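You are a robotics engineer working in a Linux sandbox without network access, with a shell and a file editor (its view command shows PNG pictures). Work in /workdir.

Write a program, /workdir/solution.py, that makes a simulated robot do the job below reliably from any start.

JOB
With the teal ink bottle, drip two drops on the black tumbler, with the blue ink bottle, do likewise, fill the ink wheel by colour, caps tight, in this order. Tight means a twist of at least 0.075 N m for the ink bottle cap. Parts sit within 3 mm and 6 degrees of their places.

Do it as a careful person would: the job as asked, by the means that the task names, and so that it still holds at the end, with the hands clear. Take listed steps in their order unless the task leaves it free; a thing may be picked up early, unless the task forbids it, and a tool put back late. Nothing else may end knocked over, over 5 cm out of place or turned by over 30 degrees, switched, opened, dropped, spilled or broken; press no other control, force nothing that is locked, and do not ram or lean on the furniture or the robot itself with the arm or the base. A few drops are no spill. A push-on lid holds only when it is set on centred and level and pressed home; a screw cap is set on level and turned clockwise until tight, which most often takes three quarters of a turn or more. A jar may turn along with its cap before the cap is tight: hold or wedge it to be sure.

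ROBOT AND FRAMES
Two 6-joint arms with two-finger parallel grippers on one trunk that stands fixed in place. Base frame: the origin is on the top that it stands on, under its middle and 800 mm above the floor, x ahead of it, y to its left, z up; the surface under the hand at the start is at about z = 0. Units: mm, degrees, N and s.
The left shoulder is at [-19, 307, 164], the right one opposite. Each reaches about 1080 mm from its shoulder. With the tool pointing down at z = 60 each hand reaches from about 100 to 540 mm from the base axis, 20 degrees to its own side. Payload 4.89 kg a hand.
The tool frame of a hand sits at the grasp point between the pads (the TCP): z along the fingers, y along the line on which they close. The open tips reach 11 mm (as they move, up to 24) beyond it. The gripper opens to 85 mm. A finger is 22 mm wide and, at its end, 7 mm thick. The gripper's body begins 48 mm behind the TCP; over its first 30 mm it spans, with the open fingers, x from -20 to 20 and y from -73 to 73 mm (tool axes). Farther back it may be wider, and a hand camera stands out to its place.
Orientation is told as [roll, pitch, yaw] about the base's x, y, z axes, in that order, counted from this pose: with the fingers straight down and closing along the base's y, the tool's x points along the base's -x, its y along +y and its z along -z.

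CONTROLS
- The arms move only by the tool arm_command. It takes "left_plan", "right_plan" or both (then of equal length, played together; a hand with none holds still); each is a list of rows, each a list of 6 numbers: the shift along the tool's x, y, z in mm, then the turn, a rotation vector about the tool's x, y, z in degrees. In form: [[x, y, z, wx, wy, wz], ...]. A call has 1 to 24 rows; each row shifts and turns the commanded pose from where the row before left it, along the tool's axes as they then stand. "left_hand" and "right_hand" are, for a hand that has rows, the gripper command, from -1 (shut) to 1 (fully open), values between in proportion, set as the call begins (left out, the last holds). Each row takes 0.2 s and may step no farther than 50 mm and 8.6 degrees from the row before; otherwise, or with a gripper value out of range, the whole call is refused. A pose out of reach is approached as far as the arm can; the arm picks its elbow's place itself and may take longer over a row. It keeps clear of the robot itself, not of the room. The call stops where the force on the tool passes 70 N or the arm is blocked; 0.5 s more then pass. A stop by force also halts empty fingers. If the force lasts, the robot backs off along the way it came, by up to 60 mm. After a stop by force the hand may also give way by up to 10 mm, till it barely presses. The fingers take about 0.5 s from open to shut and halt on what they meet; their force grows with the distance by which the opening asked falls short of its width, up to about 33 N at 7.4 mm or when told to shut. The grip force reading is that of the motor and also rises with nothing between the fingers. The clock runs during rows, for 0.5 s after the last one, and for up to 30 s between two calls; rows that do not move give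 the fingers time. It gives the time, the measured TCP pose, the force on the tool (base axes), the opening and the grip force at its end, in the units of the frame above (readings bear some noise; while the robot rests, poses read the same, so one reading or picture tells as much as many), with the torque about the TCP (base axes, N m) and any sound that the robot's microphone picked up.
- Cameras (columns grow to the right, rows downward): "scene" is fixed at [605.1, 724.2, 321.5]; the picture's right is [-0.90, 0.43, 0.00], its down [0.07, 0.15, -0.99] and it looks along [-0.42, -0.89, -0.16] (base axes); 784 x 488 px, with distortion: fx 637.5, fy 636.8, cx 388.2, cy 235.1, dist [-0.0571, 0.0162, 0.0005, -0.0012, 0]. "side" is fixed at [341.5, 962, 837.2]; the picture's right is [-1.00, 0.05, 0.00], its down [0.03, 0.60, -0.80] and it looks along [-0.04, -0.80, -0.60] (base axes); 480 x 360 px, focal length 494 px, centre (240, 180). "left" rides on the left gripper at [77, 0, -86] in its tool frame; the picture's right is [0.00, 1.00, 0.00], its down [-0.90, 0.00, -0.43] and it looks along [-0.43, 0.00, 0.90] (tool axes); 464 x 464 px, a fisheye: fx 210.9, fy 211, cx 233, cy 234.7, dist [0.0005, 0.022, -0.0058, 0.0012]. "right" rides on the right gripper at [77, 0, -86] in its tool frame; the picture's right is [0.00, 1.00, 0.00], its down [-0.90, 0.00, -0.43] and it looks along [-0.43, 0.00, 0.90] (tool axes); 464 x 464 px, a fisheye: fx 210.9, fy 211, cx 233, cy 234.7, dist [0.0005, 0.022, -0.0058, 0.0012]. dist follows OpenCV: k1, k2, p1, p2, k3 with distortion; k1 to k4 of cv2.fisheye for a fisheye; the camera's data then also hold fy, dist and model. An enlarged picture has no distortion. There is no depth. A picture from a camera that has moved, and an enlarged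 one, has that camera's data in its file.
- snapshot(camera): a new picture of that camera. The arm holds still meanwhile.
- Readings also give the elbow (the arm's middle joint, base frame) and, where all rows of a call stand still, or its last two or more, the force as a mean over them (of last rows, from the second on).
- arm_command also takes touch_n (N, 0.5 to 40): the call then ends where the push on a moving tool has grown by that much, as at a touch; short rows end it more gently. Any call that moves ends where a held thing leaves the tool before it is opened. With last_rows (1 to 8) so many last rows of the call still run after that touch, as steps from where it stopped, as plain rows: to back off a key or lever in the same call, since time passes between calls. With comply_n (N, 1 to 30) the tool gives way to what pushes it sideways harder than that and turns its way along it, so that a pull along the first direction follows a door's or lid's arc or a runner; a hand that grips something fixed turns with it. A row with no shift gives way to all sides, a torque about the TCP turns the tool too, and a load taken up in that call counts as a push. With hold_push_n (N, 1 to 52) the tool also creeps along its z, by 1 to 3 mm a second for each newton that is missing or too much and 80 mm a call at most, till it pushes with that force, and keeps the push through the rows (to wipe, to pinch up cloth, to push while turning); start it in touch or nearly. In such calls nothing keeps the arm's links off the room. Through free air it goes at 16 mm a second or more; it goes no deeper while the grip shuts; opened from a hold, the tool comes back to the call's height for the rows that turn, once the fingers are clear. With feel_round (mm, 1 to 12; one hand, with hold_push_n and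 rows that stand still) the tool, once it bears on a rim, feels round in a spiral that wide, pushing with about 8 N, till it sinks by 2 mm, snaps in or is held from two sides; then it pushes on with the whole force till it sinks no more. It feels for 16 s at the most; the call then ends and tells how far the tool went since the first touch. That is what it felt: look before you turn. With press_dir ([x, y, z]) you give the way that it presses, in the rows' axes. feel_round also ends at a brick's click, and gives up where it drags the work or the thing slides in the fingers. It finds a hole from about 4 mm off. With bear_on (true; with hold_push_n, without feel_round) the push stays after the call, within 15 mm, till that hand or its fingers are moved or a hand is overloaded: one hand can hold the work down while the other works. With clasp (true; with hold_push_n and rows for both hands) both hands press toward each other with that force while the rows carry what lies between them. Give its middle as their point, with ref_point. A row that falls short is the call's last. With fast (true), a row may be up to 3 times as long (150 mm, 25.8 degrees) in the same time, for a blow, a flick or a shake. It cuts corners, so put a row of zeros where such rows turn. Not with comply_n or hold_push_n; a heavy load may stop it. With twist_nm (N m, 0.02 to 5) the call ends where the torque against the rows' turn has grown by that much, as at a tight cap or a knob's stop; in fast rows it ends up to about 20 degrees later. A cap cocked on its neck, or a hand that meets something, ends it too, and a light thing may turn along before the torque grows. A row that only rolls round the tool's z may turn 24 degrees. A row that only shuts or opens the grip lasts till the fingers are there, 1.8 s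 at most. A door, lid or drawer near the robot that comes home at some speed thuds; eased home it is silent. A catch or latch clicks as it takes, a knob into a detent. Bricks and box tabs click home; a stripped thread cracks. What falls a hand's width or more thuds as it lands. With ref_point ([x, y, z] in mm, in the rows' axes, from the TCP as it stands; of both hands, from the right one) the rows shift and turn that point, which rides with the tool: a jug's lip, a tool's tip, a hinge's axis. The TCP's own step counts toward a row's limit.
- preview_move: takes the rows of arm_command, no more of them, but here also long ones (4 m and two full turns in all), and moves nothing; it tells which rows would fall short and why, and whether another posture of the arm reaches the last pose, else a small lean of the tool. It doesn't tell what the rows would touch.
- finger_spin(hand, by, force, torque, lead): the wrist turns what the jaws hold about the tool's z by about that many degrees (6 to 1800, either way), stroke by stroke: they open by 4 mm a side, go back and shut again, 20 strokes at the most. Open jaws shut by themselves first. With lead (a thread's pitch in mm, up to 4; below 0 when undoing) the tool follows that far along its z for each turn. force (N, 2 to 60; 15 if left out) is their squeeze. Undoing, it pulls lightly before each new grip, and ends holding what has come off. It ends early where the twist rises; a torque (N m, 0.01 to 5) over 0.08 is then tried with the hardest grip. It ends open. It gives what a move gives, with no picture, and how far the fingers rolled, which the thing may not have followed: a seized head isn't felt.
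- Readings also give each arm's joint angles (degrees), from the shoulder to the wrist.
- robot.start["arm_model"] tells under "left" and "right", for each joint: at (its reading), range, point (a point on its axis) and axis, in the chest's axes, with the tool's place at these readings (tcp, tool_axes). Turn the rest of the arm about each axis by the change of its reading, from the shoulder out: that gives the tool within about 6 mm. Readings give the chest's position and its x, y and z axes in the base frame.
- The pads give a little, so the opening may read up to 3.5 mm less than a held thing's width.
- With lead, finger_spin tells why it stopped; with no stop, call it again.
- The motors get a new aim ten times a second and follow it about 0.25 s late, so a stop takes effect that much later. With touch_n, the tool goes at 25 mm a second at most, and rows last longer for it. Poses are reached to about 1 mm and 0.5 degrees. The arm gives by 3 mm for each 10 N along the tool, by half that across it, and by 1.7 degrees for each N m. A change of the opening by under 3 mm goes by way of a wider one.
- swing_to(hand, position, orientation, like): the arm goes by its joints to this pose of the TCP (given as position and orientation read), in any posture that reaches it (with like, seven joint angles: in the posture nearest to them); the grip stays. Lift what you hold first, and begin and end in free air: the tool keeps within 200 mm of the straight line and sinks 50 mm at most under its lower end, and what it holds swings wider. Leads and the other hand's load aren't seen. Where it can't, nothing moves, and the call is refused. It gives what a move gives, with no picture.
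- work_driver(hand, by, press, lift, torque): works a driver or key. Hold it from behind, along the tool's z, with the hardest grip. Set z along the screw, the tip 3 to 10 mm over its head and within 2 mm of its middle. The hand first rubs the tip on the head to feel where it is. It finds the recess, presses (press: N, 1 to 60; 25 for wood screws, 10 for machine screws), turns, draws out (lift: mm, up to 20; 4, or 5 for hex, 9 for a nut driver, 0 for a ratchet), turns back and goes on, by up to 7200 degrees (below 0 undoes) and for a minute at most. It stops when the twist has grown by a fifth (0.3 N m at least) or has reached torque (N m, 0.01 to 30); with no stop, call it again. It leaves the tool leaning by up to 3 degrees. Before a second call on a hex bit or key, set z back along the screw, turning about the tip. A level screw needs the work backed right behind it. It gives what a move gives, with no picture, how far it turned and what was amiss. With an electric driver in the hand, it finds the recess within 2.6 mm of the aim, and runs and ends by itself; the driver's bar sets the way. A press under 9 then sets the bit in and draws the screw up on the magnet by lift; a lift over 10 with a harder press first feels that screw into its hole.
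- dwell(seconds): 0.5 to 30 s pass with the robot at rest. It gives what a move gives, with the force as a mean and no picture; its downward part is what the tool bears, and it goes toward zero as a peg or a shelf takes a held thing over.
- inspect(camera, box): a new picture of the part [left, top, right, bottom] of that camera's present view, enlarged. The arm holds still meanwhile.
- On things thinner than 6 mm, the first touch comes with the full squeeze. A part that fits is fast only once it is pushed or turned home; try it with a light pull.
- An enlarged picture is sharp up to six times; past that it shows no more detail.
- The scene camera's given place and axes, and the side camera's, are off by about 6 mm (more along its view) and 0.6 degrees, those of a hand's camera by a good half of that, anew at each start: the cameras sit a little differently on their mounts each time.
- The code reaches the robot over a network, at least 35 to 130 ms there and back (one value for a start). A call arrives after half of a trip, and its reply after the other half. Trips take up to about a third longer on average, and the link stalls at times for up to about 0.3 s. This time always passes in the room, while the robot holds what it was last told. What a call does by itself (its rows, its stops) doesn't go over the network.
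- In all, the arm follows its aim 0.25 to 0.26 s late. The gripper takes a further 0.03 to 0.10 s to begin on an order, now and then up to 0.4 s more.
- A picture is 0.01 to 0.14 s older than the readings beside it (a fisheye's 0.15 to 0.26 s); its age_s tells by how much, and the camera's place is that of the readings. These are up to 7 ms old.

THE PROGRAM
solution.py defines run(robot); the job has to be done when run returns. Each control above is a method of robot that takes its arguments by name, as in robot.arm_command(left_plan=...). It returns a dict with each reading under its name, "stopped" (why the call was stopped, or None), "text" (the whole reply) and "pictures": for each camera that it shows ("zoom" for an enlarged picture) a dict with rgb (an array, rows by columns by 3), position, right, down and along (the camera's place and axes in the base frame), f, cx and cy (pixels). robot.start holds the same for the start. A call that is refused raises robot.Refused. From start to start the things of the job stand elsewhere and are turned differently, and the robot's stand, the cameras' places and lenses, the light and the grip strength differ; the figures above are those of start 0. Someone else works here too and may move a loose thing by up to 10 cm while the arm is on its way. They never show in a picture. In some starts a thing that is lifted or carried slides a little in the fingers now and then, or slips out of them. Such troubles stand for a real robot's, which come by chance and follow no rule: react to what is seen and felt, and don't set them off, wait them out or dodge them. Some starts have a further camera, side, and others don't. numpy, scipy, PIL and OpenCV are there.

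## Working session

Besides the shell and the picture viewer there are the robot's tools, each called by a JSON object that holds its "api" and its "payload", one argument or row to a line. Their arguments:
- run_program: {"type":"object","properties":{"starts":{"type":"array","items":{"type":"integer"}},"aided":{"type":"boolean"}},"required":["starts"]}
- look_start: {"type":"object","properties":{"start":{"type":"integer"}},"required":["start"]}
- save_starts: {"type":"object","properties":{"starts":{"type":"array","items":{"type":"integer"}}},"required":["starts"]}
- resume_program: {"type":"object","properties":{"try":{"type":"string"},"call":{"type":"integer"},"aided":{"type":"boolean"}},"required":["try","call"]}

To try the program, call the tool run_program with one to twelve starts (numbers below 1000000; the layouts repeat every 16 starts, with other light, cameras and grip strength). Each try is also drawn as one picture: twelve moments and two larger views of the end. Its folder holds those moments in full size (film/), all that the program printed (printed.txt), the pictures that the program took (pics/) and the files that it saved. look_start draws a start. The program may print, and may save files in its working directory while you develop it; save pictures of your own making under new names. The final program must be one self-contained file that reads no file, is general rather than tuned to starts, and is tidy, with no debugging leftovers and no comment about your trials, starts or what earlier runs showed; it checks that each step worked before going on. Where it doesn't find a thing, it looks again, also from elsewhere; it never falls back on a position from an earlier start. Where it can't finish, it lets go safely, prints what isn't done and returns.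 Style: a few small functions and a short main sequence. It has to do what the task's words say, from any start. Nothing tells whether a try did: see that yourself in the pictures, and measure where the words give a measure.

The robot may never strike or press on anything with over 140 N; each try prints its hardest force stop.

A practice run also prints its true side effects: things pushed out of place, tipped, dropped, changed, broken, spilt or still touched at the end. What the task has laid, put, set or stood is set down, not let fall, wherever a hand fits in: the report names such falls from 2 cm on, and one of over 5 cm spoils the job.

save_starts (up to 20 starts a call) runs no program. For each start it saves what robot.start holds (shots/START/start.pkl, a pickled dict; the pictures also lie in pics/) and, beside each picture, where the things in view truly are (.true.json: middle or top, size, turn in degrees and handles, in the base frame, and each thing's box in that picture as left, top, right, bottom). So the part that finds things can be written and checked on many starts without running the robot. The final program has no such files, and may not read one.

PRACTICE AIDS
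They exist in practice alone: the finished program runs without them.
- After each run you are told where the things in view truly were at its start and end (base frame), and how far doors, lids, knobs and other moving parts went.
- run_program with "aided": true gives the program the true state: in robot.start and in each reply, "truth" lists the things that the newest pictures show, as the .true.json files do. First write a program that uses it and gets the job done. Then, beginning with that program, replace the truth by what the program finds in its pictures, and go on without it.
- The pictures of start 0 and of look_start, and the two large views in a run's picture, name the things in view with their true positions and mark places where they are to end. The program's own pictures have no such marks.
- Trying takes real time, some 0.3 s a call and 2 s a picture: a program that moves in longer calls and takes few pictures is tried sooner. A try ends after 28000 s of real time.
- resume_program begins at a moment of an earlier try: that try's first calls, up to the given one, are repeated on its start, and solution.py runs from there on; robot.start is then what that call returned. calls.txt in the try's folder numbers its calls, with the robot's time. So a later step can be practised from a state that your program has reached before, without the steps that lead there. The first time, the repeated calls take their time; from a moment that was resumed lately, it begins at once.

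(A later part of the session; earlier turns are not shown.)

View /workdir/view/a.png

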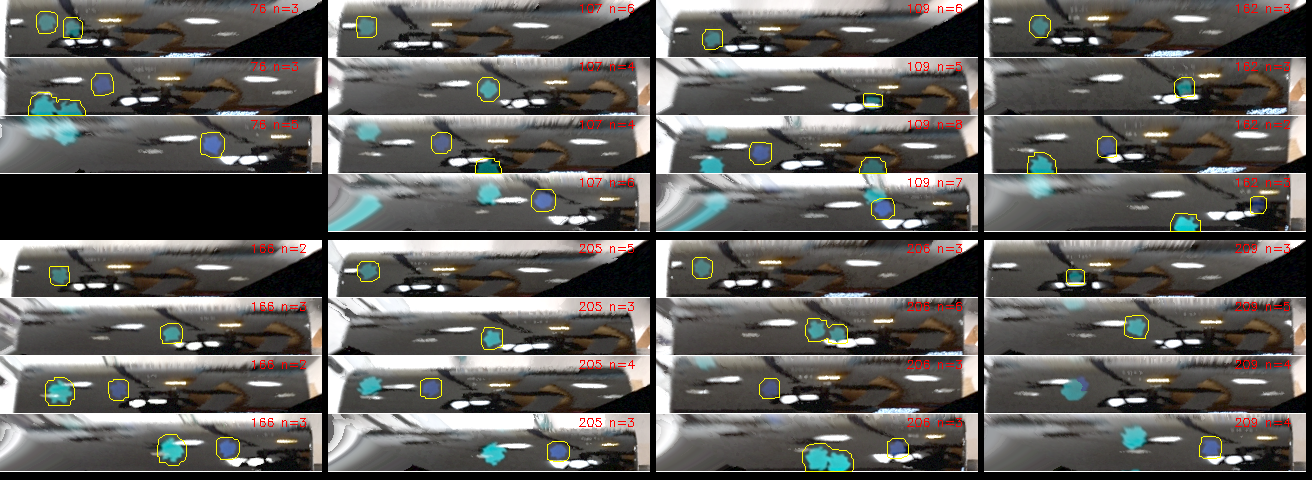

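```bash
cd /workdir && cat src/a_head.py src/f_job.py src/c_hand.py
```

```text
"""Drip teal and blue ink on the tumbler, fill the ink wheel by colour and screw the caps tight.

The left arm does the work and its hand camera does the looking; the right arm is folded away.
Units are mm, degrees, N and s, in the base frame.
"""
import time
from contextlib import suppress
from dataclasses import dataclass, replace
from functools import partial

import cv2
import numpy as np
from numpy.linalg import norm
from scipy import ndimage
from scipy.optimize import least_squares, linear_sum_assignment
from scipy.spatial.transform import Rotation

UP = np.array([0.0, 0.0, 1.0])
STILL = [0.0] * 6

HUES = dict(gold=37, red=358, orange=19, yellow=47, green=120, teal=180, blue=226, purple=266,
            pink=333)
SHADES = [*HUES, "white"]
COLOURS = SHADES[1:]  # gold has no well
INKS, DROPS = ("teal", "blue"), 2
ATTEMPTS = 10
ATTEMPTS = 4  #DEV

# Things are stacks of cones: (height, radius, height, radius, grey level).
CAP_SEAT, COLLAR = 56, 13.5
CAP = [(0, 10.6, COLLAR, 10.6, 95), (COLLAR, 6.4, 33.7, 4.9, 55), (34, 3.9, 34, 3.9, 95)]
BODY = [(0, 14.2, 43, 14.2, 230), (43, 14.2, 54, 9, 230), (2, 13.5, 26, 13.5, 170),
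        (26, 13.5, 26, 13.5, 120)]
SHAPES = {
    "cap": CAP,
    "capped": BODY + [(a + CAP_SEAT, ra, b + CAP_SEAT, rb, grey) for a, ra, b, rb, grey in CAP],
    "open": BODY + [(54, 8.5, 65, 7.3, 250), (68, 2.8, 78, 2.6, 60), (78, 2.6, 86, 1.6, 60)],
}
# The shares of its outline that show a thing to be there, from afar and from near, by its posture.
SPOTTED = {"cap": (0.58, 0.48, 0.5), "capped": (0.46, 0.36), "open": (0.4, 0.32)}
FOUND = {"cap": (0.42, 0.32, 0.48), "capped": (0.32, 0.24), "open": (0.32, 0.27)}
LYING, UPRIGHT, UPTURNED = 0, 1, -1
GRIP_HEIGHT = {"cap": 26, "capped": 76, "open": 79}  # of the tool, in a grasp from above
TUMBLER_RADIUS = 37.5
STROKE = 0.5  # the least change of their opening that the fingers follow
GLIDE = 42  # the nozzle goes so far during a squeeze, so that two drops cannot land as one
WHEEL_RADIUS, WELL_CIRCLE, WELL_RIM, WELL_FLOOR = 76, 57, 26, 12

# The hand as balls (x, y, z, radius) in its tool frame: fingers, camera, body and wrist.
HAND = np.array([(0, side * y, z, radius) for side in (-1, 1)
                 for y, z, radius in ((20, 8, 11), (30, -20, 16), (40, -45, 18), (45, -70, 20))]
                + [(0, 0, 0, 18), (77, 0, -86, 28), (0, 0, -110, 42), (0, 0, -175, 45),
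                   (0, 0, -242, 60)])
TRUNK = [(-20, 0, 1000, 40), (35, 0, 75, 50)]
CAMERA_OFFSET, FINGERTIPS = 77, 24
AMPLE = 10  # as a gap between the hand and other things
PICTURE_AGE = 0.3  # for so long a picture may still show the arm on its way
AISLE = -20  # the yaw at which a low hand fits between the tumbler and the wheel
CORNER = -150  # the yaw at which a leaning hand fits best beside the folded right arm
DOWNWARD, SIDEWAYS = (AISLE, 0, 0), (AISLE, 70, 0)
CARRY = 190  # at this height of the tool a held bottle clears the others
REACH = 885  # of the left wrist from the arm's base, seen from above
YAWS = np.arange(-200, 91, 10)  # what the left wrist allows all over the table
STATIONS = [((300, 120, 260), 0), ((260, -110, 230), 0), ((260, -330, 230), 30),
            ((370, -320, 230), -180), ((370, -100, 230), -180), ((370, 120, 260), -180)]


class Trouble(Exception):
    """A step went wrong; it may be tried again after a new look at the table."""


@dataclass(eq=False)
class Thing:
    """A bottle or a loose cap: the middle of its underside and the direction of its axis."""
    shape: str
    foot: np.ndarray
    axis: np.ndarray
    colour: str = None
    shades: np.ndarray = None  # how well each of SHADES suits it

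    @property
    def radius(self):
        return SHAPES[self.shape][0][1]

    @property
    def length(self):
        return SHAPES[self.shape][-1][2]

    @property
    def posture(self):
        return round(self.axis[2])

    @property
    def stands(self):
        return self.posture != LYING

    @property
    def middle(self):
        return self.at(self.length / 2)

    @property
    def balls(self):
        return np.array([[*self.at(height), radius] for part in SHAPES[self.shape]
                         for height, radius in (part[:2], part[2:4])])

    def at(self, height):
        return self.foot + height * self.axis

    def overlaps(self, other):
        return apart(self.balls[:, None], other.balls).min() < 20


def resting(shape, point, axis=UP):
    """A thing on the table, with its middle above the point."""
    thing = Thing(shape, point, axis)
    height = thing.length / 2 if thing.stands else thing.radius
    return replace(thing, foot=level(point, height) - axis * thing.length / 2)


def shape_of(colour):
    return "open" if colour in INKS else "capped"


# ---------------------------------------------------------------- geometry

def heading(degrees):
    angle = np.radians(degrees)
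    return np.stack([np.cos(angle), np.sin(angle), 0 * angle], -1)


def bearing(vector):
    return np.degrees(np.arctan2(vector[1], vector[0]))


def wrap(degrees):
    return (degrees + 180) % 360 - 180


def level(point, z):
    return np.array([point[0], point[1], z], float)


def apart(a, b):
    """Distance seen from above."""
    return norm(np.subtract(a, b)[..., :2], axis=-1)


def tool_axes(orientation, roll=0):
    """The tool's axes as columns, for an orientation as read and a further roll about its z."""
    turn = Rotation.from_euler("xyz", orientation, degrees=True)
    return (turn * Rotation.from_euler("YZ", [180, roll], degrees=True)).as_matrix()


def posed(angles):
    yaw, tilt, roll = angles
    return tool_axes([0, tilt, yaw], roll)


def gap(position, angles, balls):
    """The least gap between the hand and balls (x, y, z, radius) that it comes down by."""
    parts = position + HAND[:, :3] @ posed(angles).T
    above = np.clip(parts[:, 2:] - balls[:, 2], 0, None)
    return (np.hypot(apart(parts[:, None], balls[:, :3]), above) - HAND[:, 3:] - balls[:, 3]).min()


def grid(centre, half, step):
    """A level square of points; rows run along x and columns along y."""
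    n = round(half / step)
    x, y = np.mgrid[-n:n + 1, -n:n + 1] * step
    return np.dstack([x, y, 0 * x]) + centre


def spiral(index):
    """Points that cover more and more of the plane round the origin, about 1.8 apart."""
    return np.sqrt(index) * heading(137.5 * index)


def rows_through(poses):
    """The rows of arm_command that lead through a list of (position, axes)."""
    return [[*map(float, a.T @ (q - p)),
             *map(float, Rotation.from_matrix(a.T @ b).as_rotvec(degrees=True))]
            for (p, a), (q, b) in zip(poses, poses[1:])]




# ---------------------------------------------------------------- the steps of the job

def hold_gently(hand):
    """Close on a bottle's body hard enough to lift it and no harder; return the opening asked."""
    opening = 26
    for _ in range(8):
        with suppress(Trouble):  # fingers that bounce are reported as losing their hold
            hand.grip(opening)
        if hand.squeeze < 2.9:
            opening -= 0.4
        elif hand.squeeze > 5.5:
            opening += 0.3
            hand.grip(34)
        else:
            return STROKE * round(opening / STROKE)
    raise Trouble("the fingers find no gentle hold")


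def squeeze_drops(hand, ink, top, opening):
    """Pump in small strokes till ink shows; return the number of drops and the opening reached."""
    end, before = hand.position, tint(hand.glance(), top, ink)
    for _ in range(30):
        hand.shift(end - GLIDE * heading(hand.angles[0] + 90), width=opening)
        eased = hand.squeeze
        hand.shift(end, stride=GLIDE / 2.5, width=opening - STROKE)
        if hand.squeeze < max(eased + 2.8, 9):  # too weak to pump with: go on from here
            opening -= STROKE
        count = new_blots(before, tint(hand.glance(), top, ink))
        log("drops", count, f"{eased:.1f}/{hand.squeeze:.1f}")  #DEV
        if count:
            return count, opening
    raise Trouble("no drop has come")


def take_from_side(hand, bench, bottle):
    """Stand a bottle in a cleared place and lift it by its body; return the opening asked."""
    spot, reach = level(bench.tumbler[0], 0) + [-165, -20, 0], level(5 * heading(AISLE), 32)
    for other in list(bench.things):
        if other is not bottle and gap(spot + reach, SIDEWAYS, other.balls) < 0.7 * AMPLE:
            pick(hand, bench, other)
            set_aside(hand, bench, DOWNWARD)
    pick(hand, bench, bottle)
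    bottle = set_down(hand, bench, spot, DOWNWARD)
    approach(hand, bottle, AISLE, 46)
    hand.move((level(bottle.foot + reach, 125), SIDEWAYS))
    straddle(hand, bottle, bottle.foot + reach)
    opening = hold_gently(hand)
    lift(hand, bench, bottle)
    return opening


def drip(hand, bench, ink):
    """Turn the bottle over the tumbler and squeeze out its drops, each on a place of its own."""
    opening = take_from_side(hand, bench, bench.bottle(ink))
    near, far = bench.tumbler
    yaw = bearing(far - near) - 90
    upright, over = (yaw, 70, 0), (yaw, 70, 168)
    while bench.drops.count(ink) < DROPS:
        place = len(INKS) * bench.drops.count(ink) + INKS.index(ink)
        top = near + (73 + GLIDE * place) * heading(yaw + 90) + TUMBLER_RADIUS * UP
        goal = top + level(19 * heading(yaw), 60) - posed(over) @ hand.held.at(hand.held.length)
        if not hand.angles[2]:
            hand.travel(goal + 30 * UP, upright)
        hand.move((goal, over), (goal, over), stride=20)
        count, opening = squeeze_drops(hand, ink, top, opening)
        bench.drops += [ink] * count
    hand.move((hand.position + 30 * UP, upright))
    set_aside(hand, bench, SIDEWAYS)


def seat(hand, bench, colour):
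    """Stand a bottle in the well of its colour."""
    pick(hand, bench, bench.bottle(colour))
    locate_wheel(hand, bench)
    well = bench.well(colour)
    yaw = bench.roomy_yaw(well + GRIP_HEIGHT["capped"] * UP, hand.angles[0])
    short = lower(hand, well, (yaw, 0, 0), 30, force=9)
    log("seat", colour, short)  #DEV
    if short > 9 and short - feel_round(hand) > 9:
        raise Trouble(f"the {colour} bottle does not go into its well")
    bench.seated[colour] = replace(hand.held, foot=well, axis=UP)
    hand.release()


def feel_round(hand):
    """Search for the opening under the held thing; tell how far it has sunk."""
    height = hand.position[2]
    hand.play([STILL] * 2, hold_push_n=8, feel_round=3.5)
    return height - hand.position[2]


def set_cap(hand, bench, colour):
    """Set a loose cap on a bottle in the wheel and start its thread."""
    caps = [thing for thing in bench.things if thing.shape == "cap"]
    if not caps:
        raise Trouble("no loose cap is in sight")
    pick(hand, bench, caps[0])
    locate_wheel(hand, bench)
    neck = bench.well(colour) + CAP_SEAT * UP
    for poke in range(20):
        short = lower(hand, neck + 0.7 * spiral(poke), (YAWS[-1], 0, 0), 40)
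        log("cap", colour, short)  #DEV
        past_tip = short < COLLAR
        if short < 6 or (past_tip and short - feel_round(hand) < 8):
            break
    else:
        raise Trouble("the cap does not go on its neck")
    hand.held, bench.seated[colour].shape = None, "capped"
    bench.uncapped.remove(colour)
    turn(hand, 230, hold_push_n=10)
    hand.release()


def turn(hand, degrees, **options):
    """Turn clockwise about the tool's axis; tell whether the twist asked for was met."""
    yaw = hand.angles[0] - degrees / 2
    try:
        return hand.play([STILL] * 4 + [[0, 0, 0, 0, 0, degrees / 20]] * 20, **options)
    finally:
        hand.angles = np.array([yaw + wrap(hand.reading["left_orientation"][2] - yaw), 0, 0])


def tighten(hand, bench, colour):
    """Bear down on the cap's collar, so that the bottle cannot turn along, and twist the cap."""
    home = bench.well(colour) + (CAP_SEAT + COLLAR + FINGERTIPS) * UP
    for _ in range(4):
        hand.travel(home + 28 * UP, (YAWS[-1], 0, 0), home[2] + 28, width=24)
        hand.settle(home + 9 * UP)
        hand.grip(15)
        if not hand.sink(home[2] - 6) or hand.position[2] > home[2] + 6:
            raise Trouble(f"the cap of the {colour} bottle is not where it should be")
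        hand.grip(0)
        hand.play([STILL] * 3, hold_push_n=40, bear_on=True)
        met = turn(hand, 160, hold_push_n=40, twist_nm=0.13)
        log("tight", colour, met, hand.position[2] - home[2])  #DEV
        down = hand.position[2] < home[2] + 2
        hand.shift(hand.position + 3 * UP, width=24)
        if met and down:
            bench.tight.add(colour)
            return
    raise Trouble(f"the cap of the {colour} bottle does not get tight")


def work(hand, bench):
    """Do what is left of the job."""
    for ink in INKS:
        if bench.drops.count(ink) < DROPS:
            drip(hand, bench, ink)
    for bottle in sorted(bench.things, key=lambda thing: (not thing.stands, -thing.foot[1])):
        if bottle.colour in COLOURS:
            seat(hand, bench, bottle.colour)
    if len(bench.seated) < len(COLOURS):
        raise Trouble("a bottle is not in sight")
    while bench.uncapped:
        set_cap(hand, bench, bench.uncapped[0])
    locate_wheel(hand, bench)
    for colour in COLOURS:
        if colour not in bench.tight:
            tighten(hand, bench, colour)
    hand.rise()


def undone(bench):
    return ([f"just {DROPS} drops of {ink} ink" for ink in INKS if bench.drops.count(ink) != DROPS]
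            + [f"seating the {colour} bottle" for colour in COLOURS if colour not in bench.seated]
            + [f"tightening the {colour} cap" for colour in COLOURS if colour not in bench.tight])


def run(robot):
    robot = Spy(robot)  #DEV
    hand, bench = Hand(robot), Bench(robot.start)
    for attempt in range(ATTEMPTS):
        try:
            if bench.wheel is None:
                hand.travel(np.array([400, 0, 300]), (0, 0, 0), 300)
                park_right_arm(robot)
            survey(hand, bench, 10 * spiral(attempt))
            work(hand, bench)
            break
        except (Trouble, robot.Refused) as trouble:
            print("Trouble:", trouble)
            log("TROUBLE", trouble)  #DEV
            for _ in range(3):
                with suppress(Trouble, robot.Refused):
                    let_go(hand, bench)
                    break
    print("Not done: " + ", ".join(undone(bench)) if undone(bench) else "Done.")


# ---------------------------------------------------------------- the arms

class Hand:
    """The left hand and its camera. A pose is a position and the angles (yaw, tilt, roll)."""

    def __init__(self, robot):
        self.robot, self.reading = robot, robot.start
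        self.angles = np.array([robot.start["left_orientation"][2], 0.0, 0.0])
        self.held, self.held_width = None, 0  # the held thing is told in the tool frame
        self.mount = np.zeros(6)
        self.lens = robot.start["pictures"]["left"]
        self.lens_pose = self.position, self.axes

    @property
    def position(self):
        return np.array(self.reading["left_position"], float)

    @property
    def axes(self):
        return tool_axes(self.reading["left_orientation"])

    @property
    def width(self):
        return self.reading["left_width"]

    @property
    def squeeze(self):
        return self.reading["left_grip_force"]

    @property
    def slipped(self):
        return self.held and (self.width < self.held_width - 3 or self.squeeze < 1)

    def play(self, rows, width=None, **options):
        """Run rows; tell whether a touch or twist that was asked for ended them."""
        if width is not None:
            options["left_hand"] = float(np.clip(width / 42.5 - 1, -1, 1))
        for first in range(0, len(rows), 24):
            self.reading = self.robot.arm_command(left_plan=rows[first:first + 24], **options)
            stop = self.reading["stopped"]
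            if stop and "asked" not in stop and "feel_round" not in options:
                raise Trouble(stop)
            if self.slipped:
                raise Trouble("a thing has slipped in the fingers")
            if stop:
                return True
        return False

    def move(self, *legs, stride=45, **options):
        """Go through legs of (position, angles) in straight lines, resting at each corner."""
        path = [(self.position, self.angles)]
        for goal, goal_angles in legs:
            start, angles = path[-1]
            turn = np.subtract(goal_angles, angles)
            count = int(max(norm(goal - start) / stride, abs(turn).sum() / 7.5)) + 1
            path += [(start + share * (goal - start), angles + share * turn)
                     for share in [*np.arange(1, count + 1) / count, 1]]
        poses = [(self.position, self.axes)] + [(point, posed(angles)) for point, angles in path]
        try:
            self.play(rows_through(poses), **options)
        finally:
            self.angles = min((angles for _, angles in path[::-1]),
                              key=lambda angles: round(10 * norm(posed(angles) - self.axes)))

    def reaches(self, goal, angles):
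        above, halfway = level(goal, CARRY), (self.angles + angles) / 2
        rows = rows_through([(self.position, self.axes), (above, posed(halfway)),
                             (above, posed(angles)), (goal, posed(angles))])
        return "fall short" not in self.robot.preview_move(left_plan=rows)["text"]

    def travel(self, goal, angles, height=CARRY, **options):
        """Rise to a safe height, cross over and come down to the goal."""
        if apart(goal, self.position) < 10 and np.allclose(angles, self.angles, atol=2):
            height = goal[2]
        legs = [(level(goal, max(height, goal[2])), angles)]
        if self.position[2] < height - 3:
            legs.insert(0, (level(self.position, height), self.angles))
        if goal[2] < height:
            legs.append((goal, angles))
        self.move(*legs, **options)

    def shift(self, goal, stride=25, **options):
        """Go straight to the goal without turning."""
        count = int(norm(goal - self.position) / stride) + 2
        poses = [(point, self.axes) for point in np.linspace(self.position, goal, count)]
        return self.play(rows_through(poses) + [STILL], **options)

    def settle(self, goal):
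        for _ in range(2):
            if apart(goal, self.position) > 0.7 or abs(goal[2] - self.position[2]) > 3:
                self.shift(goal)

    def sink(self, z, force=3):
        """Go straight down; tell whether something was touched on the way."""
        return self.shift(level(self.position, z), stride=5, touch_n=force)

    def rise(self, z=CARRY):
        if self.position[2] < z - 3:
            self.shift(level(self.position, z))

    def grip(self, width):
        self.play([STILL], width)

    def hold(self, thing):
        """Note how a thing lies in the fingers, which have centred it between them."""
        foot = (thing.foot - self.position) @ self.axes * [1, 0, 1]
        self.held = replace(thing, foot=foot, axis=thing.axis @ self.axes)
        self.held_width = self.width

    def release(self, play=7):
        self.held = None
        self.grip(self.width + play)

    def glance(self):
        time.sleep(PICTURE_AGE)
        picture = self.robot.snapshot(camera="left")["pictures"]["left"]
        return View(balanced(picture), self.mount)

    def look(self, point, half):
        """An enlarged picture of what lies within half mm of the point."""
        position, axes = self.lens_pose
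        lens = View(self.lens, self.mount)
        point = position + axes @ self.axes.T @ (point - self.position)
        size = half * self.lens["f"] / norm(point - lens.eye)
        middle = np.clip(lens.pixel(point), size, len(self.lens["rgb"]) - size)
        box = [int(edge) for edge in (*(middle - size), *(middle + size))]
        time.sleep(PICTURE_AGE)
        picture = self.robot.inspect(camera="left", box=box)["pictures"]["zoom"]
        return View(balanced(picture), self.mount)


def right_pose(start, joints):
    """The right tool's position and axes for these joint angles, in the chest's axes."""
    model = start["arm_model"]["right"]
    position, axes = np.array(model["tcp"], float), np.array(model["tool_axes"], float).T
    for j in reversed(range(len(joints))):
        turn = Rotation.from_rotvec(np.multiply(model["axis"][j], joints[j] - model["at"][j]),
                                    degrees=True).as_matrix()
        position, axes = turn @ (position - model["point"][j]) + model["point"][j], turn @ axes
    return position, axes


def park_right_arm(robot):
    """Fold the right arm away; its shoulder turns off the table before its upper arm moves."""
    joints = [np.array(robot.dwell(seconds=0.5)["right_joint angles"], float)]
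    turned = [max(joints[0][0], 0), *joints[0][1:]]
    for goal in (turned, [10, -40, 0, 70, 30, 90, 0], [60, -45, 0, 70, 25, 90, 0]):
        joints += list(np.linspace(joints[-1], goal, int(abs(goal - joints[-1]).max() / 3) + 2)[1:])
    rows = rows_through([right_pose(robot.start, angles) for angles in joints])
    for first in range(0, len(rows), 24):
        if robot.arm_command(right_plan=rows[first:first + 24])["stopped"]:
            raise Trouble("the right arm was stopped")
```

```bash
cd /workdir && cat src/b_vision.py src/d_bench.py src/e_handling.py
```

```text
# ---------------------------------------------------------------- pictures

class View:
    """A picture of the hand camera, whose pose is corrected by the error of its mount."""

    def __init__(self, picture, mount):
        axes = np.array([picture["right"], picture["down"], picture["along"]], float).T
        self.picture = picture
        self.eye = picture["position"] + axes @ mount[:3]
        self.axes = axes @ Rotation.from_rotvec(mount[3:], degrees=True).as_matrix()

    def pixel(self, points):
        lens = self.picture
        x, y, z = np.moveaxis((points - self.eye) @ self.axes, -1, 0)
        scale = 1 / np.maximum(z, 1e-3)
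        if lens.get("model") == "fisheye":
            off_axis = np.hypot(x, y) + 1e-9
            angle = np.arctan2(off_axis, z)
            scale = angle * np.polyval([*lens["dist"][::-1], 1], angle ** 2) / off_axis
        return np.stack([lens["cx"] + lens["f"] * x * scale,
                         lens["cy"] + lens.get("fy", lens["f"]) * y * scale], -1)

    def colours(self, points):
        """What is seen at a two-dimensional array of points; the table is about (1, 1, 1)."""
        where = (self.pixel(points) - 0.5).astype(np.float32)
        return cv2.remap(self.picture["rgb"], where, None, cv2.INTER_LINEAR,
                         borderMode=cv2.BORDER_REPLICATE)

    def cast(self, points, z):
        """Where the lines of sight through the points meet the height z."""
        rays = points - self.eye
        return self.eye + rays * (z - self.eye[2]) / rays[..., 2:]


def balanced(picture):
    """The picture with its colours divided by that of its bright, grey parts."""
    rgb = np.asarray(picture["rgb"], np.float32)
    grey = rgb.min(2)
    table = np.median(rgb[grey >= 0.7 * np.percentile(grey, 90)], 0)
    return dict(picture, rgb=rgb / np.maximum(table, 1))


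def edges(image, faint, blur=0.7):
    """Gradients of about unit length, and shorter where they are faint."""
    slope = np.dstack(np.gradient(cv2.GaussianBlur(image.astype(np.float32), (0, 0), blur)))
    return slope / np.sqrt((slope ** 2).sum(2, keepdims=True) + faint ** 2)


def agreement(seen, drawn):
    """For each shift of the drawn edges, the share of them that is seen."""
    return cv2.matchTemplate(seen, drawn, cv2.TM_CCORR) / norm(drawn, axis=2).sum()


def peak(scores, step):
    """The best of a square of scores, and its shift from the middle."""
    inner = scores[1:-1, 1:-1]
    i, j = np.add(np.unravel_index(inner.argmax(), inner.shape), 1)
    fine = [np.clip((c - a) / (4 * b - 2 * a - 2 * c + 1e-9), -1, 1)
            for a, b, c in (scores[i - 1:i + 2, j], scores[i, j - 1:j + 2])]
    return float(scores[i, j]), level((np.add([i, j], fine) - len(scores) // 2) * step, 0)


def best(scored):
    return max(scored, key=lambda entry: entry[0])


def shades(rgb):
    """For each pixel, how well each of SHADES suits it."""
    hue, saturation, value = np.dsplit(cv2.cvtColor(rgb, cv2.COLOR_RGB2HSV), 3)
    vivid = np.clip(5 * saturation - 1, 0, 1) * (saturation * value > 0.08)
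    return np.dstack([vivid * np.exp(-(wrap(hue - list(HUES.values())) / 12) ** 2),
                      (saturation < 0.15) & (value > 0.75)])


# ---------------------------------------------------------------- bottles and caps in pictures

def likeness(view, thing, reach, step):
    """How well the thing's outline fits the view, for each shift of it within reach."""
    across = np.cross(thing.axis, [1, 0, 0] if thing.stands else UP)
    rim = heading(np.arange(0, 360, 12))[:, :2] @ [across, np.cross(thing.axis, across)]
    parts = SHAPES[thing.shape][::-1 if thing.posture == UPTURNED else 1]
    outlines = [view.cast(np.r_[thing.at(a) + ra * rim, thing.at(b) + rb * rim],
                          thing.at(thing.length - 15)[2]) for a, ra, b, rb, _ in parts]
    low, high = np.min(outlines, (0, 1)), np.max(outlines, (0, 1))
    middle, n = (low + high) / 2, int((high - low).max() / 2 / step) + 5
    sketch = np.full((2 * n + 1, 2 * n + 1), 255, np.uint8)
    for outline, part in zip(outlines, parts):
        corners = np.int32(((outline - middle)[:, 1::-1] / step + n) * 16 + 0.5)
        cv2.fillConvexPoly(sketch, cv2.convexHull(corners), part[4], cv2.LINE_AA, 4)
    seen = view.colours(grid(middle, (n + round(reach / step)) * step, step)).mean(2)
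    drawn = edges(np.log(np.float32(sketch)), 0.8)
    return agreement(edges(seen, 0.055 if step < 1 else 0.03), drawn)


def fit_thing(views, thing, reach, step, turns=()):
    """The score and the pose of the best fit near a guess; a lying thing is also turned."""
    fits = []
    for turn in [0] if thing.stands else turns:
        axis = thing.axis if thing.stands else heading(bearing(thing.axis) + turn)
        guess = resting(thing.shape, thing.middle, axis)
        score, shift = peak(np.mean([likeness(v, guess, reach, step) for v in views], 0), step)
        fits.append((score, replace(guess, foot=guess.foot + shift)))
    return best(fits)


def fit_closely(view, thing):
    """The score and the exact pose of a thing in an enlarged picture."""
    if thing.stands:
        return fit_thing([view], thing, 18, 0.4)
    _, rough = fit_thing([view], thing, 25, 1.25, range(0, 360, 6))
    return fit_thing([view], rough, 5, 0.4, range(-8, 9, 2))


def nearest_views(views, point):
    """The views from nearby, but for those with the point in a lower corner, behind a finger."""
    nearest = sorted(views, key=lambda view: apart(view.eye, point))[:4]
    rays = [(level(point, 40) - view.eye) @ view.axes for view in nearest]
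    clear = [view for view, (x, y, z) in zip(nearest, rays) if abs(x) < 0.3 * z or y < 0.14 * z]
    return clear if len(clear) > 1 else nearest


def standing_guesses(views, shapes):
    """(score, thing) for whatever on the table looks like a standing bottle or cap."""
    xs, ys, half, step = range(90, 600, 60), range(-510, 200, 60), 30, 1.25

    def tile(shape, foot):
        return np.mean([likeness(view, Thing(shape, foot, UP), half, step)[:-1, :-1]
                        for view in nearest_views(views, foot)], 0)

    guesses = []
    for shape in shapes:
        scores = np.block([[tile(shape, level((x, y), 0)) for y in ys] for x in xs])
        for cell in np.argwhere((scores == ndimage.maximum_filter(scores, 25)) & (scores > 0.2)):
            foot = level(cell * step + [xs[0] - half, ys[0] - half], 0)
            guesses.append((scores[tuple(cell)], Thing(shape, foot, UP)))
    return guesses


def merit(guess):
    score, thing = guess
    return score - SPOTTED[thing.shape][thing.posture]


def guess_things(views, shapes, possible):
    """What may be on the table, likeliest first; a doubtful standing thing may be a fallen one."""
    guesses = [guess for guess in standing_guesses(views, shapes) if possible(guess[1].foot)]
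    distinct = []
    for guess in sorted(guesses, key=merit, reverse=True):
        if not any(guess[1].overlaps(other) for _, other in distinct):
            distinct.append(guess)
    for _, hint in [guess for guess in distinct if merit(guess) < 0.15][:14]:
        for shape, axis in [("cap", -UP)] + [(shape, heading(0)) for shape in shapes]:
            fallen = resting(shape, hint.foot, axis)
            guesses.append(fit_thing(nearest_views(views, hint.foot), fallen, fallen.length / 2,
                                     1.25, range(0, 360, 15)))
    for g in sorted(guesses, key=merit, reverse=True)[:45]: log("guess", merit(g), g[1].shape, g[1].foot, g[1].axis)  #DEV
    return [guess[1] for guess in sorted(guesses, key=merit, reverse=True)
            if merit(guess) > -0.1 and possible(guess[1].middle)]


def ink_shades(view, bottle):
    """How well each of SHADES suits a bottle seen from straight above; no colour means white."""
    if bottle.stands:  # the ink and the stained shoulder show round the cap
        radii = np.arange(10.7, 14.3, 0.3)[:, None, None]
        points = bottle.at(50) + radii * heading(np.arange(0, 360, 3))
    else:
        along, across = np.mgrid[1:54:0.5, -13:13.1:0.5][..., None]
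        points = bottle.at(along) + across * np.cross(bottle.axis, UP)
    shares = np.append(shades(view.colours(points)).mean((0, 1))[:-1], 0.01)
    return np.maximum(shares / shares.max(), 0 if bottle.stands else 0.3)  # it may lie on its label


# ---------------------------------------------------------------- wheel and tumbler in pictures

def rim_centres(pose):
    """The middles of the wells' rims, for a wheel at (x, y, turn)."""
    turns = pose[2] + np.arange(len(COLOURS)) * 360 / len(COLOURS)
    return level(pose, WELL_RIM) + WELL_CIRCLE * heading(turns)


def rim_edges(view, centre, half, step):
    chroma = np.ptp(view.colours(grid(level(centre, WELL_RIM), half, step)), axis=2)
    return edges(np.log(chroma + 0.17), 0.05 + 0.05 * step, 1.2)


def rim_sketch(centres, half, step):
    radius = apart(grid(0, half, step)[:, :, None], centres).min(2)
    outer, inner = (np.clip((edge - radius) / step + 0.5, 0, 1) for edge in (18.6, 16))
    return edges(outer - 0.4 * inner, 5)


def rough_wheel(views, near, reach):
    """The score and the pose (x, y, turn) of the wheel, in the view that shows it best."""
    sketches = {turn: rim_sketch(rim_centres([0, 0, turn]), 81, 1.5) for turn in range(0, 40, 2)}
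    fits = []
    for view in views:
        seen = rim_edges(view, near, 81 + reach, 1.5)
        for turn, sketch in sketches.items():
            score, shift = peak(agreement(seen, sketch), 1.5)
            fits.append((score, level(near + shift, turn)))
    return best(fits)


def seen_rims(view, pose, reach):
    """Where each rim is seen, and a weight that is zero for a hidden one."""
    sketch, centres = rim_sketch(np.zeros((1, 3)), 21, 0.3), rim_centres(pose)
    scores, shifts = zip(*(peak(agreement(rim_edges(view, centre, 21 + reach, 0.3), sketch), 0.3)
                           for centre in centres))
    return centres + shifts, np.clip(np.array(scores) - 0.25, 0, None) * 2


def exact_wheel(view, rough):
    rims, weights = seen_rims(view, rough, 3)
    if np.count_nonzero(weights) < 3:
        raise Trouble("too little of the wheel is in sight")
    return least_squares(lambda pose: ((rim_centres(pose) - rims).T * weights).ravel(), rough,
                         loss="soft_l1", f_scale=0.1).x


def rim_colours(view, pose):
    """The share of each well's rim (rows) that has each of COLOURS (columns)."""
    points = rim_centres(pose)[:, None] + 17.2 * heading(np.arange(0, 360, 5))
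    return shades(view.colours(points)).mean(1)[:, 1:]


def fit_mount(views, pose):
    """The camera's error on its mount and the wheel's pose that make all views agree."""
    sights = []
    for view in views:
        rims, weights = seen_rims(view, level(rough_wheel([view], pose, 30)[1], pose[2]), 6)
        sights.append((view.picture, (rims - view.eye) @ view.axes, weights))

    def misses(x):
        errors = [x[3:6] * 0.2]
        for picture, rays, weights in sights:
            view = View(picture, x[:6])
            rims = view.cast(view.eye + rays @ view.axes.T, WELL_RIM)
            errors.append(((rims - rim_centres(x[6:])).T[:2] * weights).ravel())
        return np.concatenate(errors)

    fit = least_squares(misses, np.r_[np.zeros(6), pose], loss="soft_l1", f_scale=0.2)
    log("mount", fit.x, fit.fun.std(), [w.sum() for *_, w in sights])  #DEV
    if fit.fun.std() > 0.4 or min(np.count_nonzero(weights) for *_, weights in sights) < 6:
        raise Trouble("the views of the wheel do not agree")
    return fit.x[:6], fit.x[6:]


def find_tumbler(views):
    """The two ends of the tumbler's axis: where the views agree on the widest dark bar."""
    bars = []
    for z in range(56, 140, 4):
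        layer = grid([350, 50, z], 400, 2)[100:-100]
        dark = np.sort([view.colours(layer).min(2) for view in views], 0)[-2] < 0.35
        dark = ndimage.binary_opening(ndimage.binary_closing(dark, iterations=3), iterations=8)
        labels, count = ndimage.label(dark)
        for patch in (layer[labels == i + 1] for i in range(count)):
            spread, axes = np.linalg.eigh(np.cov(patch.T))
            width, length = np.sqrt(12 * spread[1:])
            if abs(width / 2 - TUMBLER_RADIUS) < 8 and 170 < length < 260:
                ends = patch.mean(0) + np.outer([-1, 1], length / 2 * axes[:, 2])
                bars.append((len(patch), ends))
    if not bars:
        raise Trouble("the tumbler is not in sight")
    return best(bars)[1]


def tint(view, top, ink):
    """How much the tumbler shows the ink, on the strip under a glide that ends above top."""
    x, y = np.mgrid[-10:27:0.5, -GLIDE - 12:14:0.5]
    points = top + np.dstack([x, y, np.sqrt(TUMBLER_RADIUS ** 2 - x ** 2) - TUMBLER_RADIUS])
    red, green, blue = np.moveaxis(cv2.GaussianBlur(view.colours(points), (0, 0), 2), 2, 0)
    lacking = red if ink == "teal" else green
    return (blue - lacking) / (blue + lacking + 0.1)


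def new_blots(before, after):
    """The number of drops that have landed between two tints, by how far the new ink extends."""
    fresh = (after - ndimage.maximum_filter(before, 5)).max(0) > 0.13
    columns = np.flatnonzero(ndimage.binary_opening(fresh, iterations=3))
    log("blot", (after - ndimage.maximum_filter(before, 5)).max(), "".join("#" if f else "." for f in fresh[::2]))  #DEV
    return 1 + int(np.ptp(columns) > 38) if len(columns) else 0


# ---------------------------------------------------------------- the table

class Bench:
    """What is known of the table, and of the work done on it."""

    def __init__(self, start):
        bases = [start["arm_model"][side]["point"][0] for side in ("left", "right")]
        self.left_base, self.right_base = np.array(bases)
        self.fixtures = TRUNK + [(x, y, 160, 95) for x, y, _ in bases]
        self.things, self.seated, self.drops, self.tight = [], {}, [], set()
        self.uncapped = list(INKS)
        self.wheel = self.wells = self.tumbler = None

    def bottle(self, colour):
        for thing in self.things:
            if thing.colour == colour:
                return thing
        raise Trouble(f"the {colour} bottle is not in sight")

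    def well(self, colour):
        return level(rim_centres(self.wheel)[self.wells[COLOURS.index(colour)]], WELL_FLOOR)

    def workable(self, point):
        return (apart(point, self.wheel) > WHEEL_RADIUS and point[0] < self.wheel[0] + 110
                and apart(point, self.left_base) < REACH + 60)

    def awkward(self, point):
        return apart(point, self.right_base) < 145 or apart(point, self.left_base) > REACH

    def room(self, position, angles, but=None):
        """The least gap from the hand to anything else or to the end of its reach, up to AMPLE."""
        things = [*self.things, *self.seated.values()]
        others = [thing.balls for thing in things if thing is not but]
        wells = [[x, y, 8, 19] for x, y, _ in rim_centres(self.wheel)]
        wrist = position + posed(angles) @ HAND[-1, :3]
        return min(gap(position, angles, np.vstack([self.fixtures, wells, *others])),
                   REACH + AMPLE - apart(wrist, self.left_base), AMPLE)

    def roomy_yaw(self, position, near, but=None):
        """The yaw that gives an upright hand most room, and of those the nearest to a given one."""
        return max(sorted(YAWS, key=lambda yaw: abs(yaw - near)),
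                   key=lambda yaw: self.room(position, (yaw, 0, 0), but))

    def free_spot(self, *grasps):
        """A place off the tumbler's parchment with room for each grasp (offset, angles)."""
        first = level(self.tumbler[0], 0) + [-220, 55, 0]
        spots = sorted(grid(first, 140, 10)[14:21].reshape(-1, 3), key=partial(apart, first))
        return max(spots, key=lambda spot: min(self.room(spot + offset, angles)
                                               for offset, angles in grasps))


def hover(hand, point, yaw):
    """Bring the camera straight above the point."""
    hand.travel(level(point, CARRY + 10) + CAMERA_OFFSET * heading(yaw), (yaw, 0, 0))


def calibrate(hand, bench):
    """Learn how the camera sits on the hand by looking at the wheel from all sides."""
    views = []
    for yaw, offset in ((-180, (0, 60, 160)), (-90, (-60, 0, 240)), (0, (0, 60, 160)),
                        (90, (-60, 0, 160))):
        hand.travel(level(bench.wheel, 0) + offset, (yaw, 0, 0), 160 if views else CARRY)
        views.append(hand.look(level(bench.wheel, WELL_RIM), 95))
    hand.mount, bench.wheel = fit_mount(views, bench.wheel)
    shares = rim_colours(View(views[-1].picture, hand.mount), bench.wheel)
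    bench.wells = linear_sum_assignment(shares.T, maximize=True)[1]


def locate_wheel(hand, bench):
    """Find the wheel's pose anew from above."""
    hover(hand, bench.wheel, hand.angles[0])
    view = hand.look(level(bench.wheel, WELL_RIM), 105)
    score, rough = rough_wheel([view], bench.wheel, 24)
    if score < 0.15:
        raise Trouble("the wheel is not where it was")
    pose = exact_wheel(view, rough)
    shares = rim_colours(view, pose)
    notches = np.argmax([np.roll(shares, -n, 0)[bench.wells].trace() for n in range(len(shares))])
    bench.wheel = pose + [0, 0, notches * 360 / len(shares)]
    for colour, bottle in bench.seated.items():
        bottle.foot = bench.well(colour)
    log("wheel", score, bench.wheel, seen_rims(view, pose, 3)[1])  #DEV


def examine(hand, guess):
    """Look down on what may be a thing; return it, a bottle with its shades, or else None."""
    hover(hand, guess.middle, 70)
    view = hand.look(guess.middle, 38 if guess.stands else 80)
    score, thing = fit_closely(view, guess)
    if guess.shape != "cap":
        colour = SHADES[ink_shades(view, thing).argmax()]
        shapes = [shape_of(colour)] if guess.stands else ["open", "capped"]
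        score, thing = best(fit_closely(view, replace(guess, shape=shape)) for shape in shapes)
        thing.shades = ink_shades(view, thing)
    log("colour", guess.foot, score, thing.foot, thing.shades, thing.shape, thing.axis)  #DEV
    return thing if score > FOUND[thing.shape][thing.posture] else None


def identify(hand, guesses, known, colours, cap_count):
    """Examine the guesses, but for known bottles, till all these colours and caps are seen."""
    bottles, caps = [], []
    for guess in guesses:
        unseen = colours - {SHADES[bottle.shades.argmax()] for bottle in bottles}
        kind, lack = (caps, len(caps) < cap_count) if guess.shape == "cap" else (bottles, unseen)
        if lack and not any(map(guess.overlaps, caps + bottles)):
            twins = [old for old in known if old.shape == guess.shape
                     and norm(old.balls - guess.balls, axis=1).max() < 6]
            thing = replace(twins[0], colour=None) if twins else examine(hand, guess)
            if thing and not any(map(thing.overlaps, caps + bottles)):
                kind.append(thing)
    suits = np.reshape([bottle.shades * 0.98 ** rank for rank, bottle in enumerate(bottles)],
                       (-1, len(SHADES))) * [shade in colours for shade in SHADES]
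    for i, j in zip(*linear_sum_assignment(suits, maximize=True)):
        if suits[i, j] > 0.25:
            bottles[i].colour, bottles[i].shape = SHADES[j], shape_of(SHADES[j])
    return caps + bottles


def survey(hand, bench, offset):
    """Look the whole table over from two sides."""
    views = []
    for position, yaw in STATIONS:
        hand.travel(position + offset, (yaw, 0, 0), width=85)
        views.append(hand.glance())
    score, wheel = rough_wheel(views, np.array([350, -150, 0]), 350)
    log("survey wheel", score, wheel)  #DEV
    if score < 0.15:
        raise Trouble("the wheel is not in sight")
    bench.wheel = wheel
    if bench.tumbler is None:
        calibrate(hand, bench)
        views = [View(view.picture, hand.mount) for view in views]
        near, far = bench.tumbler = sorted(find_tumbler(views), key=partial(apart, bench.wheel))
        bench.fixtures += [[*point, TUMBLER_RADIUS] for point in np.linspace(near, far, 10)[1:]]
        log("tumbler", near, far)  #DEV
    else:
        locate_wheel(hand, bench)
    complete = {*bench.seated, *(thing.colour for thing in bench.things)} >= {*COLOURS}
    colours = {*SHADES} - {*bench.seated}
    guesses = guess_things(views, {"cap", *map(shape_of, colours)}, bench.workable)
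    bench.things = identify(hand, guesses, bench.things if complete else [], colours,
                            len(bench.uncapped))


# ---------------------------------------------------------------- taking and setting down

def locate(hand, thing):
    """Find the thing anew, from where the hand is."""
    score, seen = fit_closely(hand.look(thing.middle, 55 if thing.stands else 75), thing)
    log("locate", thing.shape, thing.colour, score, thing.foot, seen.foot, seen.axis)  #DEV
    if score < FOUND[thing.shape][thing.posture] or apart(seen.middle, thing.middle) > 17:
        raise Trouble("a thing is not where it was")
    thing.foot, thing.axis = seen.foot, seen.axis


def approach(hand, thing, yaw, opening):
    hand.travel(level(thing.middle, 135), (yaw, 0, 0), width=opening)
    locate(hand, thing)


def straddle(hand, thing, grasp):
    """Lower the open fingers on both sides of the thing."""
    hand.settle(level(grasp, 2 * thing.middle[2] + 28))
    hand.sink(grasp[2], 5)
    if hand.position[2] > grasp[2] + 4:
        raise Trouble("something is in the way of the fingers")


def lift(hand, bench, thing):
    if hand.width < 13 or hand.squeeze < 2:
        raise Trouble("the fingers have missed")
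    hand.hold(thing)
    bench.things.remove(thing)
    hand.rise()


def take(hand, bench, thing, grasp):
    straddle(hand, thing, grasp)
    hand.grip(0)
    lift(hand, bench, thing)


def grasps_on(thing):
    """The poses (position, angles) in which a hand that may lean can take the thing."""
    if thing.stands:
        top = level(thing.middle, GRIP_HEIGHT[thing.shape] + 2)
        return [(top - 8 * heading(yaw), (yaw, -20, 0))
                for yaw in sorted(YAWS, key=lambda yaw: abs(yaw - CORNER))]
    return [(level(thing.at(along), 28) + 0.3 * tilt * heading(yaw), (yaw, tilt, 0))
            for along in ([7] if thing.shape == "cap" else [28, 36, 12]) for tilt in (0, 20, -20)
            for yaw in bearing(thing.axis) + np.arange(-2, 2) * 180 if YAWS[0] <= yaw <= YAWS[-1]]


def take_awkward(hand, bench, thing):
    """Lift a thing by the roomiest grasp that is in reach."""
    hover(hand, thing.middle, 70)
    locate(hand, thing)
    hand.grip(35 if thing.stands else 2 * thing.radius + 12)  # the reach depends on the opening
    for grasp, angles in sorted(grasps_on(thing), key=lambda pose: -bench.room(*pose, thing)):
        if hand.reaches(grasp, angles):
            hand.travel(level(grasp, 135), angles)
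            return take(hand, bench, thing, grasp)
    raise Trouble("a thing is out of reach")


def pick(hand, bench, thing):
    """Lift a thing by its top; one that fell or is hard to reach is first stood in the open."""
    if thing.posture != UPRIGHT:
        thing = stand_up(hand, bench, thing)
    elif bench.awkward(thing.foot):
        take_awkward(hand, bench, thing)
        thing = set_aside(hand, bench, (AISLE, *hand.angles[1:]))
    height = GRIP_HEIGHT[thing.shape]
    approach(hand, thing, bench.roomy_yaw(thing.at(height), hand.angles[0], thing), 35)
    take(hand, bench, thing, thing.at(height))


def lower(hand, foot, angles, margin, force=3):
    """Lower the held thing's foot on a point till it touches; tell how far above that it is."""
    goal = foot - posed(angles) @ hand.held.foot
    hand.travel(goal + margin * UP, angles)
    hand.settle(goal + margin * UP)
    if not hand.sink(goal[2] - 7, force):
        raise Trouble("the held thing has touched nothing")
    return hand.position[2] - goal[2]


def set_down(hand, bench, foot, angles, margin=22):
    """Set the held thing on the table and return it."""
    lower(hand, foot, angles, margin)
    thing = replace(hand.held, foot=foot, axis=hand.axes @ hand.held.axis)
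    thing.axis = UP if thing.stands else heading(bearing(thing.axis))
    bench.things.append(thing)
    hand.release(16)
    hand.rise(135)
    return thing


def set_aside(hand, bench, angles, margin=22):
    spot = bench.free_spot((-posed(angles) @ hand.held.foot, angles))
    return set_down(hand, bench, spot, angles, margin)


def stand_up(hand, bench, thing):
    """Lay a fallen thing where there is room, take it with a leaning hand and swing it upright."""
    along = 22 if thing.shape == "cap" else 35
    take_awkward(hand, bench, thing)
    yaw = AISLE if hand.held.axis[0] > 0 else AISLE - 180
    lay = SIDEWAYS if thing.posture == UPTURNED else (yaw, *hand.angles[1:])
    leaning, upright = (AISLE, -30, 0), (AISLE, 60, 0)
    spot = bench.free_spot((26 * UP, lay), (26 * UP, leaning), (along * UP, upright))
    thing = set_down(hand, bench, level(spot + along * heading(AISLE), thing.radius), lay)
    approach(hand, thing, AISLE, 44)
    hand.move((level(thing.at(along), 135), (bearing(-thing.axis), *leaning[1:])))
    take(hand, bench, thing, level(thing.at(along), 26))
    return set_down(hand, bench, spot, upright)


def let_go(hand, bench):
    """Free the hand safely, whatever it was doing."""
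    hand.held_width = 8
    if hand.slipped or not hand.held:
        hand.release()
    above = level(hand.position, min(max(hand.position[2], CARRY) + 30, 300))
    hand.move((above, hand.angles), (above, hand.angles * [1, 1, 0]))
    if hand.held:
        set_aside(hand, bench, (AISLE, hand.angles[1], 0), 45)
```

```bash
cd /workdir && cat dev/ed.py && cat dev/wrap.py && grep -n "drops\|left_hand" runs/065_start76/log.txt | sed -n 1,60p | cut -c1-200
```

```text
def sub(f,a,b):
    s=open('/workdir/src/'+f).read(); assert s.count(a)==1,(f,a,s.count(a)); open('/workdir/src/'+f,'w').write(s.replace(a,b))
def cut(f,a,b,new):
    s=open('/workdir/src/'+f).read(); i=s.index(a); j=s.index(b,i+1) if b else len(s); open('/workdir/src/'+f,'w').write(s[:i]+new+s[j:])
A,B,C,D,E,F='a_head.py b_vision.py c_hand.py d_bench.py e_handling.py f_job.py'.split()

# ---- DEV
import pickle, base64, json, time as _time
np.set_printoptions(suppress=True, linewidth=220, precision=2)
_LOG = []
def log(*a):
    with open('log.txt', 'a') as f:
        print(*[round(float(x), 2) if isinstance(x, (float, np.floating)) else np.array(x) if isinstance(x, list) and x and isinstance(x[0], (float, np.floating)) else x for x in a], file=f)
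class Spy:
    def __init__(s, r, n=0): s.r = r; s.start = r.start; s.Refused = r.Refused; s.n = n; s.truth = {}; s.note(r.start)
    def note(s, o):
        if 'truth' in o:
            with open('truth.jsonl', 'a') as f: print(json.dumps([s.n, o['truth']]), file=f)
            s.truth = o['truth']
    def __getattr__(s, name):
        def call(**k):
            o = getattr(s.r, name)(**k); s.n += 1; s.note(o)
            k = {a: len(b) if a.endswith('plan') else round((b + 1) * 42.5, 1) if a.endswith('_hand') else b for a, b in k.items()}
            if 'left_position' in o:
                log('  #%d' % s.n, name[:5], ' '.join('%s=%s' % (a.replace('left_', ''), b) for a, b in k.items()), 't', o['time_s'], o['left_position'], o['left_orientation'], 'F', o['left_force'], 'M', o['left_moment'][2], 'w', o['left_width'], 'g', o['left_grip_force'], 'q7', o['left_joint angles'][6], 'STOP ' + str(o['stopped'])[:150] if o['stopped'] else '', {a: b for a, b in o.items() if not a.startswith(('left', 'right', 'chest', 'stopped')) and a not in ('text', 'pictures', 'truth', 'time_s', 'arm_model')} or '')
            else: log('  #%d' % s.n, name)
            return o
        return call
156:drops 0 4.3/4.3
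161:drops 2 4.4/8.9
206:drops 0 4.9/5.7
211:drops 1 5.4/11.6
218:drops 0 8.5/8.7
223:drops 0 8.7/11.7
228:drops 0 11.5/11.5
233:drops 1 11.7/15.6
```

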